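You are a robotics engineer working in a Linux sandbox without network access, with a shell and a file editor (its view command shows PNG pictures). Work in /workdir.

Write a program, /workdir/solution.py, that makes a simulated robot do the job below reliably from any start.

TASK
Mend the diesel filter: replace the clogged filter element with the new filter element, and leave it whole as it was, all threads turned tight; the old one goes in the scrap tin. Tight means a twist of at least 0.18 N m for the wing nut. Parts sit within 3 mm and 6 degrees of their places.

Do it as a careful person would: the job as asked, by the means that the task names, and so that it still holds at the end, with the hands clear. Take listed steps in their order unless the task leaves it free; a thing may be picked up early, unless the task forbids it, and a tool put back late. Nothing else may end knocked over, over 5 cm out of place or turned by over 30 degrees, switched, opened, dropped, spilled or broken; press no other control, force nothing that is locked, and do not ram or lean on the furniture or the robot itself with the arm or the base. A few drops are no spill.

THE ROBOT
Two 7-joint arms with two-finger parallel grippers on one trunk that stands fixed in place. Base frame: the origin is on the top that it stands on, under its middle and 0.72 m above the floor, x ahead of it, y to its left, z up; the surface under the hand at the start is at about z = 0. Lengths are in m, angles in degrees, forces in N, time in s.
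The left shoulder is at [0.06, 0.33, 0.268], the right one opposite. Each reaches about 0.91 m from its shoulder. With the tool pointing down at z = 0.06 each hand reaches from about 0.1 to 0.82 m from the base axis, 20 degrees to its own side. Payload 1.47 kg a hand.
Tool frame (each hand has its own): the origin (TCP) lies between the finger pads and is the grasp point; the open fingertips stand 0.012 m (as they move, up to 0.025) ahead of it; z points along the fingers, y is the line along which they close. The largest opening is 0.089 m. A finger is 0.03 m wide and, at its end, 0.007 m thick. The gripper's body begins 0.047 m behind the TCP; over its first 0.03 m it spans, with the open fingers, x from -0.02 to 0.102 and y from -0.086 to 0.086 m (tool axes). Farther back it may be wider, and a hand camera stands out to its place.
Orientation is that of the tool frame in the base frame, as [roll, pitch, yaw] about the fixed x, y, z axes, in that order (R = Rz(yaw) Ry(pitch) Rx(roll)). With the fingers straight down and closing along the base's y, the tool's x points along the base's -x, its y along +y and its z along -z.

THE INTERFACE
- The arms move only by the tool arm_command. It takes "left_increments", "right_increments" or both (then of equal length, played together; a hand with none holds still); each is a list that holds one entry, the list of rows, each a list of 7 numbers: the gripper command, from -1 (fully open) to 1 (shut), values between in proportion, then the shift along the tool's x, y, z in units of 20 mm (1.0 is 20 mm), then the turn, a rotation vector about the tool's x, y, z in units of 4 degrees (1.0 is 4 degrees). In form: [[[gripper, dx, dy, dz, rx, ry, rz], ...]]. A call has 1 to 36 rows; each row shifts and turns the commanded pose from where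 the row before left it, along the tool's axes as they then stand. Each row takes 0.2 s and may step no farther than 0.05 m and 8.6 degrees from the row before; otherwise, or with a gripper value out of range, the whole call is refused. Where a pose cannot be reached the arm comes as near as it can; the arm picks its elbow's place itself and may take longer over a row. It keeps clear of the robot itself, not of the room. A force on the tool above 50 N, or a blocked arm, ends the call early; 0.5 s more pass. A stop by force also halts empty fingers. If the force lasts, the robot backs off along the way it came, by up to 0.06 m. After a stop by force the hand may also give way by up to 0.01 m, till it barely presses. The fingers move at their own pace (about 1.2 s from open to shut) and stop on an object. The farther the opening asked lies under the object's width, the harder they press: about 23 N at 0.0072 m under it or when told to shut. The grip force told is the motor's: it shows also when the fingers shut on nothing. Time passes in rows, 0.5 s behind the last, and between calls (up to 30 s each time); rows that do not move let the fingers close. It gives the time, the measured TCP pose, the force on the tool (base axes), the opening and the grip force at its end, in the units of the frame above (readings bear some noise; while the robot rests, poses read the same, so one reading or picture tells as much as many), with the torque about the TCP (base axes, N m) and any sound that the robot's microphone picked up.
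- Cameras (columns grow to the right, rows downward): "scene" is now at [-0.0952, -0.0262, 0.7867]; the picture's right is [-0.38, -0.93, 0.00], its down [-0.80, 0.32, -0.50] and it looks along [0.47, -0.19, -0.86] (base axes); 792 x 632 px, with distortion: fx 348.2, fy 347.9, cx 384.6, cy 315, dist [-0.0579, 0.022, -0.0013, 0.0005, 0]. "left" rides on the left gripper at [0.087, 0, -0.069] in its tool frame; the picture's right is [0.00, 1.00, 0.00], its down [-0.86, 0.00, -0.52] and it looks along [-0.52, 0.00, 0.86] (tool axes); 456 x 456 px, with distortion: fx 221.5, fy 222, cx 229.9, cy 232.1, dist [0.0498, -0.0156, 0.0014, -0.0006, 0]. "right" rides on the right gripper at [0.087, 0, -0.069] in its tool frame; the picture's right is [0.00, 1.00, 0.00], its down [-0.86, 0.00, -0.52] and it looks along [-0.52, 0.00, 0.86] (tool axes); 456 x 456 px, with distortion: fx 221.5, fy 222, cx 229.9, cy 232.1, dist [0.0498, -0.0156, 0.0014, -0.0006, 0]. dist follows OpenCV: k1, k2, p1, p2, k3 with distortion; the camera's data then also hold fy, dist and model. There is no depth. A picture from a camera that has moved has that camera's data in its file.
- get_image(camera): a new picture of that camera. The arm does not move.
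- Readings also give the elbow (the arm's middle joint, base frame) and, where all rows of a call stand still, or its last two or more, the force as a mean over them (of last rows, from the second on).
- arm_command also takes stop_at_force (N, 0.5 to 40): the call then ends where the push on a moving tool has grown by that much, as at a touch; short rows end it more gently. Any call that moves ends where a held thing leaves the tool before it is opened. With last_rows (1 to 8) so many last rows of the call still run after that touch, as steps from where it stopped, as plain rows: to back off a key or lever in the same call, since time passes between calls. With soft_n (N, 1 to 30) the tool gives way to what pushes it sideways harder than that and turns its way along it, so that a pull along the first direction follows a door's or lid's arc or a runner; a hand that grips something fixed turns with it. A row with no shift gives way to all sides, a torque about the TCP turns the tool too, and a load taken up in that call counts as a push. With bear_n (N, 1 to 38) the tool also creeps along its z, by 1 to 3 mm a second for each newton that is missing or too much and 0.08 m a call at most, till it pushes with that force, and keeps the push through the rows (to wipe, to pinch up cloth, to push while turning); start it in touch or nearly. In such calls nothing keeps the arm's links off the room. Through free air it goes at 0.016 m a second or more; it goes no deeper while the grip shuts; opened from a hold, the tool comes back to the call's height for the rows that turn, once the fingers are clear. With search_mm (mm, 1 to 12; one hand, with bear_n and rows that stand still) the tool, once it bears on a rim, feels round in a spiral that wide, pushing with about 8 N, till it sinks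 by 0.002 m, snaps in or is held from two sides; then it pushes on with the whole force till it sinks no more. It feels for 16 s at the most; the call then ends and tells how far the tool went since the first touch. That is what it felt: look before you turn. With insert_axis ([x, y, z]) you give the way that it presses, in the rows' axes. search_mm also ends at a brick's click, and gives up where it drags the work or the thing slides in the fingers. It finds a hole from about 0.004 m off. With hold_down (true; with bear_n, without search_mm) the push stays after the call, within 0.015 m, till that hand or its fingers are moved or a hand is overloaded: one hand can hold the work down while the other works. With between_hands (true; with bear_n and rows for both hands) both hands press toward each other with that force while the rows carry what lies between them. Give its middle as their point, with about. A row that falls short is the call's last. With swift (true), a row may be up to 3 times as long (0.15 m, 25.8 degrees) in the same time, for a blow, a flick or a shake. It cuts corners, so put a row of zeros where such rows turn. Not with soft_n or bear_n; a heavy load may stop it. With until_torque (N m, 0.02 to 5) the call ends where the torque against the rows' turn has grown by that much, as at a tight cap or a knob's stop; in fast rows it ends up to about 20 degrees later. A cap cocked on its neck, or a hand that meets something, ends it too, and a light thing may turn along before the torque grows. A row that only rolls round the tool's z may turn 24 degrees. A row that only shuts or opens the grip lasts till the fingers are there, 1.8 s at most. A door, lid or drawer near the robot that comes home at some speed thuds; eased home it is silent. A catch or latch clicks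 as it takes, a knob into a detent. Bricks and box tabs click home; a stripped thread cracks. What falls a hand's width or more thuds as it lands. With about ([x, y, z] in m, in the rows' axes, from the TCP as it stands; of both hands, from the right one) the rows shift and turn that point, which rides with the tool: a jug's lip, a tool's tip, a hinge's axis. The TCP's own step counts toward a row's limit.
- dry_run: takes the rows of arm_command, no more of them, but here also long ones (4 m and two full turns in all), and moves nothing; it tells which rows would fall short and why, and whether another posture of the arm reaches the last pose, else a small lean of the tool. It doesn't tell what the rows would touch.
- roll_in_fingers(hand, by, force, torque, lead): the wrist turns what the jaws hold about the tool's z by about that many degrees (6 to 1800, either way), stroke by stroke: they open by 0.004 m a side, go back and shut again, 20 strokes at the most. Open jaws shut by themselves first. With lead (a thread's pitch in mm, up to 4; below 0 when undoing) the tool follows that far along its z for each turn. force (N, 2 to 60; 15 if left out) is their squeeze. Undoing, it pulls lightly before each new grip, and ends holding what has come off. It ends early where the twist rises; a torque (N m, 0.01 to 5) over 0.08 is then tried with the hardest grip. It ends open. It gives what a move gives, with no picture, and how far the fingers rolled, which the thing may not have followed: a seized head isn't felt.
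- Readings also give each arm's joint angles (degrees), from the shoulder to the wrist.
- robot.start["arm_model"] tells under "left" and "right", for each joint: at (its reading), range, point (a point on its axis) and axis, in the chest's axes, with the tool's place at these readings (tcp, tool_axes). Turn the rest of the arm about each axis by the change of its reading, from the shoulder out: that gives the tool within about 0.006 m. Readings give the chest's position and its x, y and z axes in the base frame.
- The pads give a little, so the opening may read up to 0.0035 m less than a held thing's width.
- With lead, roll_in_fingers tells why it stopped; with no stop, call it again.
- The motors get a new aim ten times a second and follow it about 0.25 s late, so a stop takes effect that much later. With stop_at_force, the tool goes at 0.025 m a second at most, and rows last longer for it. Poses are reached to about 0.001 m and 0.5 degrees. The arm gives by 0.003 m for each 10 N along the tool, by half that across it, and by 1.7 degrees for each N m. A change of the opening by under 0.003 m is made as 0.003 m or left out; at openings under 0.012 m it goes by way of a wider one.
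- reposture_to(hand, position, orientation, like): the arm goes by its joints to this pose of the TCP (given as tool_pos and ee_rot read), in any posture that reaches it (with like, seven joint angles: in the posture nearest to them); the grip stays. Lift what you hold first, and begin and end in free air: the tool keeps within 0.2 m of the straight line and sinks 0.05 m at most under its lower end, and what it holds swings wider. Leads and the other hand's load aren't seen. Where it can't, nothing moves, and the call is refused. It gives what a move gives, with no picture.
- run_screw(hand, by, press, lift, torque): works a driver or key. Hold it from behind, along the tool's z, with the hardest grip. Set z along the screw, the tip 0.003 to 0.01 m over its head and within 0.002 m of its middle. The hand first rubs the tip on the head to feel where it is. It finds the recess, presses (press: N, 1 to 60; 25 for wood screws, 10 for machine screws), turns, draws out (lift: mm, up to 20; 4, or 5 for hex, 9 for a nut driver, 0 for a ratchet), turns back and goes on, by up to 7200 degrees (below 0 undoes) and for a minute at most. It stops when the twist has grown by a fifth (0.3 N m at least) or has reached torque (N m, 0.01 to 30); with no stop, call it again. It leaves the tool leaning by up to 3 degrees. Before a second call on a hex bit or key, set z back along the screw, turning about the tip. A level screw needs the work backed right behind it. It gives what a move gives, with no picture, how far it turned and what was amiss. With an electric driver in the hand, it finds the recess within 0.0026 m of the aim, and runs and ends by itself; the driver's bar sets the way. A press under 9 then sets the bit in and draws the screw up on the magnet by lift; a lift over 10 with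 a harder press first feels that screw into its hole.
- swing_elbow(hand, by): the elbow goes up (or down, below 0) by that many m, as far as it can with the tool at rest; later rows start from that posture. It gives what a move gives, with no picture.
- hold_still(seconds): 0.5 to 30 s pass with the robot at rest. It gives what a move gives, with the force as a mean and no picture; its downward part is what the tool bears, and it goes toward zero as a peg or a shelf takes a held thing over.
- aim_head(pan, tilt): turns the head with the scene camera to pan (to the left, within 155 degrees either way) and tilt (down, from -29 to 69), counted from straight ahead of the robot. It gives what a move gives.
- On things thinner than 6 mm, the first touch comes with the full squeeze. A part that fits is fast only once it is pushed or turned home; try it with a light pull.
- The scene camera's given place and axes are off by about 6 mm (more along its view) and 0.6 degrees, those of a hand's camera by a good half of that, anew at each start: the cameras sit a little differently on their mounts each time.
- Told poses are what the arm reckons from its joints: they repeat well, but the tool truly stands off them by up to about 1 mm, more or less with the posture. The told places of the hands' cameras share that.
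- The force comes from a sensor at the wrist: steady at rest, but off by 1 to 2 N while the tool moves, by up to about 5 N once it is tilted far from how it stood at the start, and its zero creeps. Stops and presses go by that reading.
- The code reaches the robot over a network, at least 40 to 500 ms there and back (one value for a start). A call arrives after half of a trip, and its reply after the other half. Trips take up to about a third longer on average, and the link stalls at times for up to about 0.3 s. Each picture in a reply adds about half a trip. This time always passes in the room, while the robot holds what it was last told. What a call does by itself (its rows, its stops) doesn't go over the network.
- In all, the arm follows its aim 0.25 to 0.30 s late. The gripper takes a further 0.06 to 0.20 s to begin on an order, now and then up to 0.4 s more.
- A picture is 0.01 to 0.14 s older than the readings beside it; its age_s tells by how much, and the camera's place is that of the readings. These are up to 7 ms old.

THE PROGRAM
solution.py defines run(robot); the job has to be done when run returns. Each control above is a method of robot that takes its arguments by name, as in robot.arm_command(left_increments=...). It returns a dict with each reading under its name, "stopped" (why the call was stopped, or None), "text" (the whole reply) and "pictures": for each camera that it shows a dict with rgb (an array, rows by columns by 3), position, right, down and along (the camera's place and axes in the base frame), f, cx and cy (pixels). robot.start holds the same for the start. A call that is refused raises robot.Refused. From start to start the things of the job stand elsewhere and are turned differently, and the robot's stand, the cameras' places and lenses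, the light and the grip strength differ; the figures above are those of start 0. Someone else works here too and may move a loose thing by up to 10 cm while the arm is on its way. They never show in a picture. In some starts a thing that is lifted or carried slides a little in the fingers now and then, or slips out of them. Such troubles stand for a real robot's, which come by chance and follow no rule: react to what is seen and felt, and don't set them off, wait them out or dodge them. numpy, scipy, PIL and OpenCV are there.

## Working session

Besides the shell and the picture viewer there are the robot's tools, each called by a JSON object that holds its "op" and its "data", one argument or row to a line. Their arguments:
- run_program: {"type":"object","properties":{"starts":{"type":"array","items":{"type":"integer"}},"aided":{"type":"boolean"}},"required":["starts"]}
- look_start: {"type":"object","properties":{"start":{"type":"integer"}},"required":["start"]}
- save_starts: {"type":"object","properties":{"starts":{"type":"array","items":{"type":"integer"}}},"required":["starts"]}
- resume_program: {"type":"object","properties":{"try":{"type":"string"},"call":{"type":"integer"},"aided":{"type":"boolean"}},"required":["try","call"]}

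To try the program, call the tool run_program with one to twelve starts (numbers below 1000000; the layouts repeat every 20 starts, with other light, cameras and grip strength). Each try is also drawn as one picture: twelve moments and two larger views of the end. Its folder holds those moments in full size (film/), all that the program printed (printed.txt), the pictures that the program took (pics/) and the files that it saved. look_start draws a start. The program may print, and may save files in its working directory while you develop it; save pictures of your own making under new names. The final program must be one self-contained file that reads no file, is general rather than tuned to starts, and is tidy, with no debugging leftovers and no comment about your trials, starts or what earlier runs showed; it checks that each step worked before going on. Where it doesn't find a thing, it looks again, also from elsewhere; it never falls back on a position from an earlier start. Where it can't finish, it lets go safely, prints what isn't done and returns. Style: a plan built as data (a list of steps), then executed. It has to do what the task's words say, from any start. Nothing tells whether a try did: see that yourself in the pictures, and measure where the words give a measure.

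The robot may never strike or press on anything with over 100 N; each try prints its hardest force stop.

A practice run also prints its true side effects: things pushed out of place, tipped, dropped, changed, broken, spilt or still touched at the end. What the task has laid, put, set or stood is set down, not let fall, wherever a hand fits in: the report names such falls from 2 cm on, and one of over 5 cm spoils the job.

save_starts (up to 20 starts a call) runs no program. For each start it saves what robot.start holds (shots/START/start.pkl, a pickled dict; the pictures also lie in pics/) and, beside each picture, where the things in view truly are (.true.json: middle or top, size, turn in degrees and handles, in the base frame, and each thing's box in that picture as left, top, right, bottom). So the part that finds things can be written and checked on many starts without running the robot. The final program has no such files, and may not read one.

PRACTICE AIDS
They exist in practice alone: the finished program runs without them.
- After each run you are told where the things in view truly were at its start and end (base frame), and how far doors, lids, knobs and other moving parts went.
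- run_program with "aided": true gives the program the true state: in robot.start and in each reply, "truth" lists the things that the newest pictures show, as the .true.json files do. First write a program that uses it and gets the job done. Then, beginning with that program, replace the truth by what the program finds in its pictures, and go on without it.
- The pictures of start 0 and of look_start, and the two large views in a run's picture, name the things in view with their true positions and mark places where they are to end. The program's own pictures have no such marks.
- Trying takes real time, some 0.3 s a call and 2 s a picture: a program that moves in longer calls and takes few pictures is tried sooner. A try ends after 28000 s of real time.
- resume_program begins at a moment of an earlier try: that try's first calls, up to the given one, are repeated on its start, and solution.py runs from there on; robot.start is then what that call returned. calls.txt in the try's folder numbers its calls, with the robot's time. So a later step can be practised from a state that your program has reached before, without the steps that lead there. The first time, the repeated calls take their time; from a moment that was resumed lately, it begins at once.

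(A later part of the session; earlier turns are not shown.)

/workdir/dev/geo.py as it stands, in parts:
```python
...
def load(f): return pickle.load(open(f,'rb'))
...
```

```bash
cd /workdir; cat dev/e9.py; echo -----; cut -c1-600 runs/011_start0/printed.txt | head -60; echo; cat dev/geo.py; cat mont.py
```

```text
def run(robot):
    b = Bot(robot); h = 'right'
    b.move(h, [0.35, -0.2, 0.35], down(-30))
    def t(row, n=36):
        p, R = b.pos(h), b.rot(h)
        b.send(h, [[-1] + row] * n)
        b.send(h, [[-1, 0, 0, 0.2, 0, 0, 0], [-1, 0, 0, -0.2, 0, 0, 0]])
        print(row, 'want mm', np.round(np.array(row[:3]) * 20 * n, 2), 'deg', np.round(np.array(row[3:]) * 4 * n, 2), 'got tool', np.round(R.T @ (b.pos(h) - p) * 1000, 2), 'base', np.round((b.pos(h) - p) * 1000, 2), np.round(Rot.from_matrix(R.T @ b.rot(h)).as_rotvec(degrees=True), 2))
    t([0, 0, 0, 0, 0, 0], 1)
    t([0.002, 0, 0, 0, 0, 0]); t([0.0035, 0, 0, 0, 0, 0]); t([0.0075, 0, 0, 0, 0, 0]); t([0, 0, 0.0035, 0, 0, 0])
    t([0, 0, 0, 0, 0, 0.01]); t([0, 0, 0, 0, 0, 0.035]); t([0, 0, 0, 0.01, 0, 0]); t([0, 0, 0, -0.035, 0, 0])
    for k in range(3):
        t0 = b.last['time_s']
        b.send(h, [[gcmd(0.056), 0, 0, 0, 0, 0, 0]] + [[gcmd(0.056), 0, 0, 0, 0, 0, 5.625]] * 8 + [[1, 0, 0, 0, 0, 0, 0]] + [[1, 0, 0, 0, 0, 0, -5.625]] * 8); b.show(h); print(b.last['time_s'] - t0)
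    print(robot.dry_run(right_increments=[[[1, -30, 0, 0, 0, 0, 0]]]))
    print(robot.dry_run(right_increments=[[[1, -3, 0, 0, 0, 0, 20]]]))
    print(robot.dry_run(right_increments=[[[1, -3, 0, 0, 0, 0, -40]]]))
-----
[2] move p=[350.4 -199.9 350.0] yaw=-30.0 z=[-0.4 -0.0] F=[0.3 0.2 0.1] T=[-0.02 0.04 0.01] w=88.7 ff=0 q7=-112 
[0, 0, 0, 0, 0, 0] want mm [0 0 0] deg [0 0 0] got tool [ 0.16 -0.32  0.2 ] base [-0.3 -0.2 -0.2] [-0.1 -0.1 -0.2]
[0.002, 0, 0, 0, 0, 0] want mm [1.44 0.   0.  ] deg [0 0 0] got tool [ 0.22 -0.01  0.2 ] base [-0.2  0.1 -0.2] [0. 0. 0.]
[0.0035, 0, 0, 0, 0, 0] want mm [2.52 0.   0.  ] deg [0 0 0] got tool [ 2.94  0.5  -0.69] base [-2.3  1.9  0.7] [0. 0. 0.]
[0.0075, 0, 0, 0, 0, 0] want mm [5.4 0.  0. ] deg [0 0 0] got tool [ 4.13 -0.64  0.22] base [-3.9  1.5 -0.2] [0. 0. 0.]
[0, 0, 0.0035, 0, 0, 0] want mm [0.   0.   2.52] deg [0 0 0] got tool [-0.1   0.06  4.1 ] base [ 0.1  0.  -4.1] [0. 0. 0.]
[0, 0, 0, 0, 0, 0.01] want mm [0 0 0] deg [0.   0.   1.44] got tool [ 0.19  0.12 -0.6 ] base [-0.1  0.2  0.6] [-0.01  0.    1.5 ]
[0, 0, 0, 0, 0, 0.035] want mm [0 0 0] deg [0.   0.   5.04] got tool [ 0.02  0.22 -0.  ] base [0.1 0.2 0. ] [0.08 0.01 5.  ]
[0, 0, 0, 0.01, 0, 0] want mm [0 0 0] deg [1.44 0.   0.  ] got tool [0.04 0.22 0.4 ] base [ 0.1  0.2 -0.4] [ 1.  -0.2  0. ]
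[0, 0, 0, -0.035, 0, 0] want mm [0 0 0] deg [-5.04  0.    0.  ] got tool [-0.7  -0.11 -0.1 ] base [ 0.5 -0.5  0.1] [-4.6  0.2  0.1]
[80]  p=[343.8 -196.0 346.1] yaw=-36.4 z=[1.9 2.8] F=[0.4 -0.1 0.7] T=[0.00 0.08 0.02] w=0.0 ff=16 q7=-106 
6.200000000000003
[86]  p=[344.3 -196.3 346.0] yaw=-36.4 z=[2.1 3.0] F=[0.4 0.1 0.6] T=[0.00 0.07 0.01] w=0.0 ff=16 q7=-106 
6.200000000000003
[93]  p=[343.6 -196.1 346.1] yaw=-36.4 z=[2.1 2.9] F=[0.3 -0.1 0.2] T=[0.02 0.05 0.01] w=0.0 ff=18 q7=-106 
6.599999999999994
{'stopped': None, 'text': 'right hand would fall short: row 1 (row 1: the arm is stretched; short by 0.166 m and 0.0 degrees; no clear posture reaches the last pose from here)', 'right hand would fall short': 'row 1 (row 1: the arm is stretched; short by 0.166 m and 0.0 degrees; no clear posture reaches the last pose from here)', 'truth': [{'name': 'new filter element', 'centre': [0.406, -0.204, 0.05], 'size': [0.052, 0.052, 0.07], 'yaw': 57.0, 'tilt': 0, 'foot_top_z': [0.015, 0.085]}, {'name': 'filter cover', 'centre': [0.3, -0.009, 0.106], 'size': [0.08, 0.08, 0.069], 'yaw': -90.0, 'tilt': 0
{'stopped': None, 'text': 'every row is in reach', 'every row is in reach': '', 'truth': [{'name': 'new filter element', 'centre': [0.406, -0.204, 0.05], 'size': [0.052, 0.052, 0.07], 'yaw': 57.0, 'tilt': 0, 'foot_top_z': [0.015, 0.085]}, {'name': 'filter cover', 'centre': [0.3, -0.009, 0.106], 'size': [0.08, 0.08, 0.069], 'yaw': -90.0, 'tilt': 0, 'foot_top_z': [0.071, 0.14]}, {'name': 'copper washer', 'centre': [0.3, -0.009, 0.143], 'size': [0.03, 0.029, 0.005], 'yaw': -90.0, 'tilt': 0, 'foot_top_z': [0.14, 0.145]}, {'name': 'wing nut', 'centre': [0.3, -0.009, 0.157], 'size': [0.049, 0.021, 0
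{'stopped': None, 'text': "right hand would fall short: row 1 (row 1: the arm would meet the robot's body; short by 0.011 m and 29.0 degrees; another posture of the arm reaches the last pose)", 'right hand would fall short': "row 1 (row 1: the arm would meet the robot's body; short by 0.011 m and 29.0 degrees; another posture of the arm reaches the last pose)", 'truth': [{'name': 'new filter element', 'centre': [0.406, -0.204, 0.05], 'size': [0.052, 0.052, 0.07], 'yaw': 57.0, 'tilt': 0, 'foot_top_z': [0.015, 0.085]}, {'name': 'filter cover', 'centre': [0.3, -0.009, 0.106], 'size': [0.08, 0.08,

import pickle, numpy as np, cv2
def load(f): return pickle.load(open(f,'rb'))
def proj(p, P):
    d=np.asarray(P,float)-p['position']; R=np.array([p['right'],p['down'],p['along']])
    c=d@R.T; x,y=c[...,0]/c[...,2],c[...,1]/c[...,2]; k1,k2,p1,p2,k3=p['dist']; r=x*x+y*y; g=1+k1*r+k2*r*r+k3*r**3
    return np.stack([p['f']*(x*g+2*p1*x*y+p2*(r+2*x*x))+p['cx'], p['fy']*(y*g+p1*(r+2*y*y)+2*p2*x*y)+p['cy']],-1)
def rect(p,c,z,half,res):
    g=np.arange(-half,half+res/2,res); X,Y=np.meshgrid(-g,-g,indexing='ij')
    uv=proj(p,np.stack([c[0]+X,c[1]+Y,0*X+z],-1)).astype(np.float32)
    return cv2.remap(p['rgb'],uv[...,0],uv[...,1],cv2.INTER_CUBIC)
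import sys,cv2,numpy as np
out,sc,cols=sys.argv[1],float(sys.argv[2]),int(sys.argv[3])
ims=[]
for f in sys.argv[4:]:
    crop=None
    if ':' in f: f,c=f.split(':'); crop=list(map(int,c.split(',')))
    im=cv2.imread(f)
    if crop: im=im[crop[1]:crop[3],crop[0]:crop[2]]
    im=cv2.resize(im,None,fx=sc,fy=sc,interpolation=cv2.INTER_CUBIC if sc>1 else cv2.INTER_AREA)
    cv2.putText(im,'/'.join(f.split('/')[-2:])[-28:],(3,14),0,.45,(0,255,0),1)
    ims.append(im)
H=max(i.shape[0] for i in ims);W=max(i.shape[1] for i in ims)
ims=[np.pad(i,((0,H-i.shape[0]),(0,W-i.shape[1]),(0,0))) for i in ims]
while len(ims)%cols: ims.append(np.zeros_like(ims[0]))
cv2.imwrite(out,np.vstack([np.hstack(ims[r:r+cols]) for r in range(0,len(ims),cols)]))
```

```bash
cd /workdir; ls runs; ls runs/010_start2/*.pk | xargs -n1 basename | tr '\n' ' '; cat > dev/pkmont.py <<'E'
import sys,pickle,cv2,numpy as np
out,sc,cols=sys.argv[1],float(sys.argv[2]),int(sys.argv[3])
ims=[]
for f in sys.argv[4:]:
    crop=None
    if ':' in f: f,c=f.split(':'); crop=list(map(int,c.split(',')))
    im=cv2.imdecode(pickle.load(open(f,'rb'))['pic']['rgb'],1)[:,:,::-1].copy()
    if crop: im=im[crop[1]:crop[3],crop[0]:crop[2]]
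    im=cv2.resize(im,None,fx=sc,fy=sc,interpolation=cv2.INTER_CUBIC if sc>1 else cv2.INTER_AREA)
    cv2.putText(im,'/'.join(f.split('/')[-2:])[-32:],(3,14),0,.45,(0,255,0),1)
    ims.append(im)
H=max(i.shape[0] for i in ims);W=max(i.shape[1] for i in ims)
ims=[np.pad(i,((0,H-i.shape[0]),(0,W-i.shape[1]),(0,0))) for i in ims]
while len(ims)%cols: ims.append(np.zeros_like(ims[0]))
cv2.imwrite(out,np.vstack([np.hstack(ims[r:r+cols]) for r in range(0,len(ims),cols)]))
E
python3 dev/pkmont.py pics/m1.png 1 4 runs/010_start2/00[0-9]_*.pk runs/010_start2/01[01]_*.pk
```

```text
002_start0
003_start0
004_start0
005_start0
006_start0
007_start0
008_start0
009_start0
010_start1
010_start2
011_start0
000_survey0.pk 001_survey1.pk 002_survey2.pk 003_scene.pk 004_cal.pk 005_cal.pk 006_cal.pk 007_cal.pk 008_cal.pk 009_cal.pk 010_cal.pk 011_nut_lifted.pk 012_nut_low.pk 013_nut_put.pk 014_washer_hover.pk 015_washer_around.pk 016_washer_grip.pk 017_washer_lifted.pk 018_washer_low.pk 019_washer_put.pk 020_cover_hover.pk 021_cover_around.pk 022_cover_grip.pk 023_cover_lifted.pk 024_cover_low.pk 025_cover_put.pk 026_look.pk 027_plate_hover.pk 028_plate_around.pk 029_plate_grip.pk 030_plate_lifted.pk 031_plate_low.pk 032_plate_put.pk 033_look.pk 034_tin.pk 035_old_hover.pk 036_old_around.pk 037_old_grip.pk 038_old_lifted.pk 039_tin.pk 040_old_low.pk 041_old_put.pk 042_new_look.pk 043_new_hover.pk 044_new_around.pk 045_new_grip.pk 046_new_lifted.pk 047_new_pre.pk 048_new_in.pk 049_new_done.pk 050_plate_hover.pk 051_plate_around.pk 052_plate_grip.pk 053_plate_lifted.pk 054_plate_pre.pk 055_plate_in.pk 056_plate_done.pk 057_cover_hover.pk 058_cover_around.pk 059_cover_grip.pk 060_cover_lifted.pk 061_cover_pre.pk 062_cover_in.pk 063_cover_done.pk 064_washer_hover.pk 065_washer_around.pk 066_washer_grip.pk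 067_washer_lifted.pk 068_washer_pre.pk 069_washer_in.pk 070_washer_done.pk 071_nut_hover.pk 072_nut_around.pk 073_nut_grip.pk 074_nut_lifted.pk 075_nut_pre.pk 076_nut_in.pk 077_end.pk 
```

View /workdir/pics/m1.png

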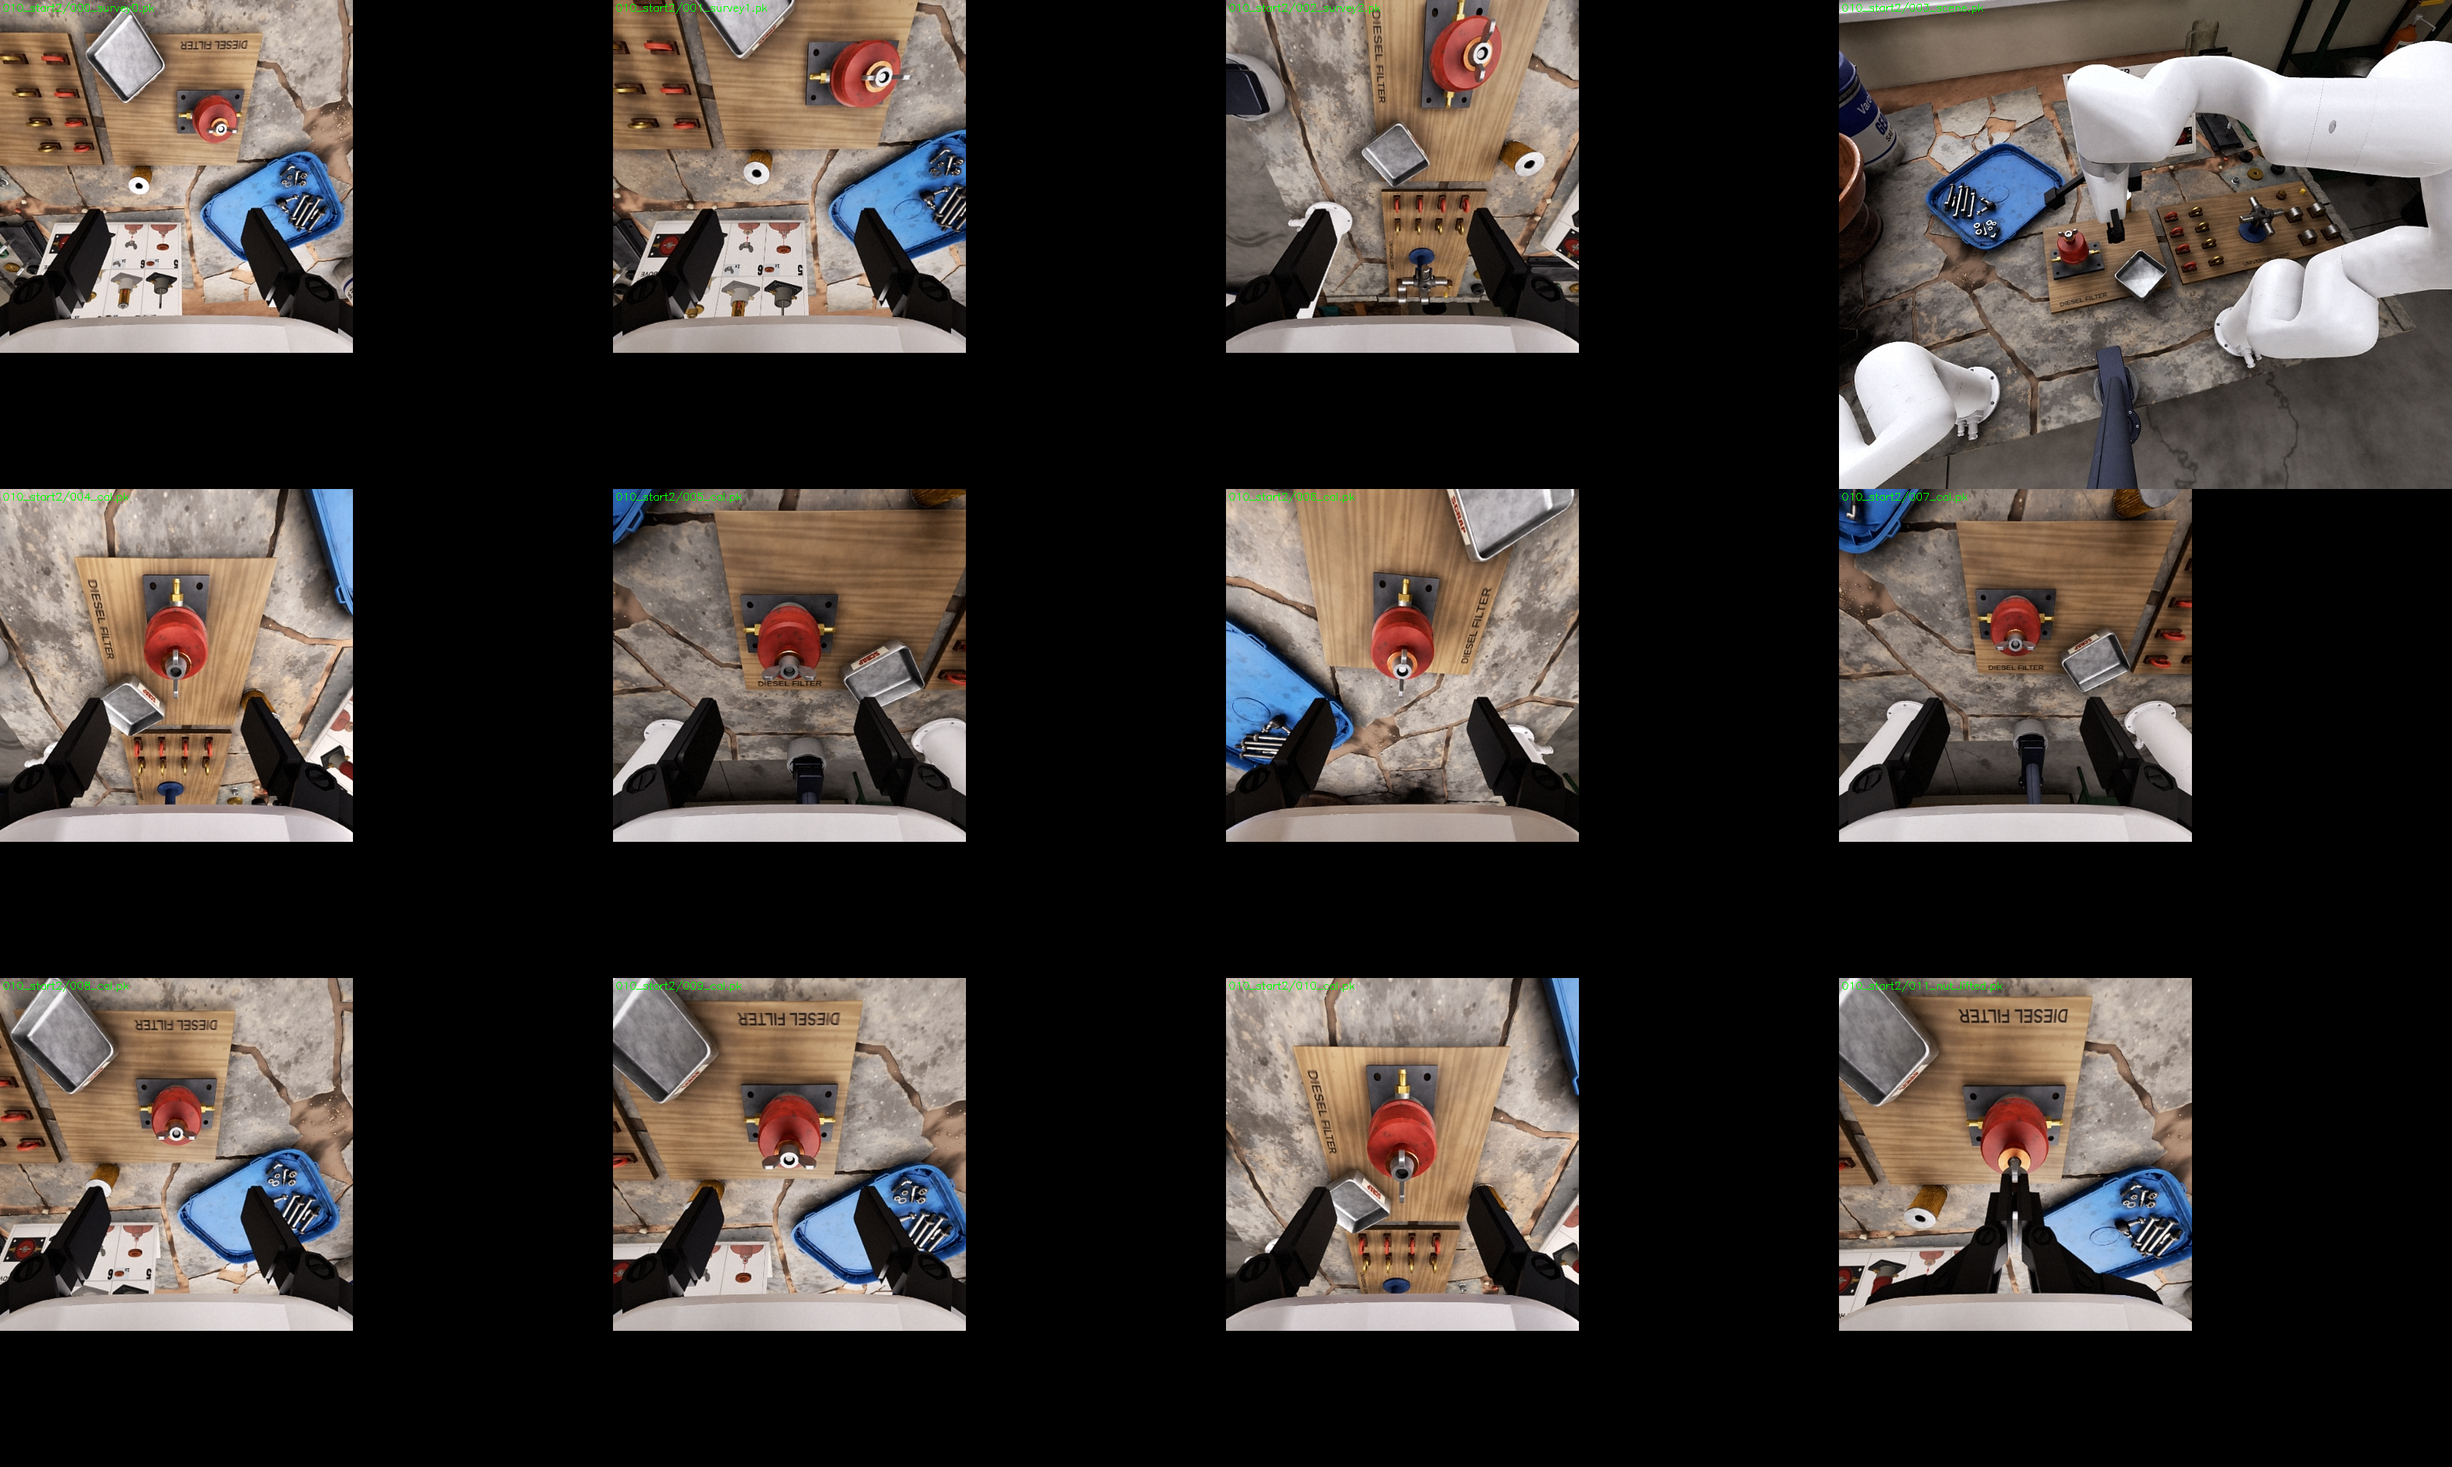

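```bash
cd /workdir; python3 dev/pkmont.py pics/m1.png 1 5 runs/010_start2/01[2-9]_*.pk runs/010_start2/02[0-9]_*.pk runs/010_start2/03[01]_*.pk; python3 dev/pkmont.py pics/m2.png 1 5 runs/010_start2/03[2-9]_*.pk runs/010_start2/04[0-9]_*.pk runs/010_start2/05[01]_*.pk;  python3 dev/pkmont.py pics/m3.png 1 5 runs/010_start2/05[4-7]_*.pk runs/010_start2/06[1-9]_*.pk runs/010_start2/07*.pk
```

```text
(no output)
```

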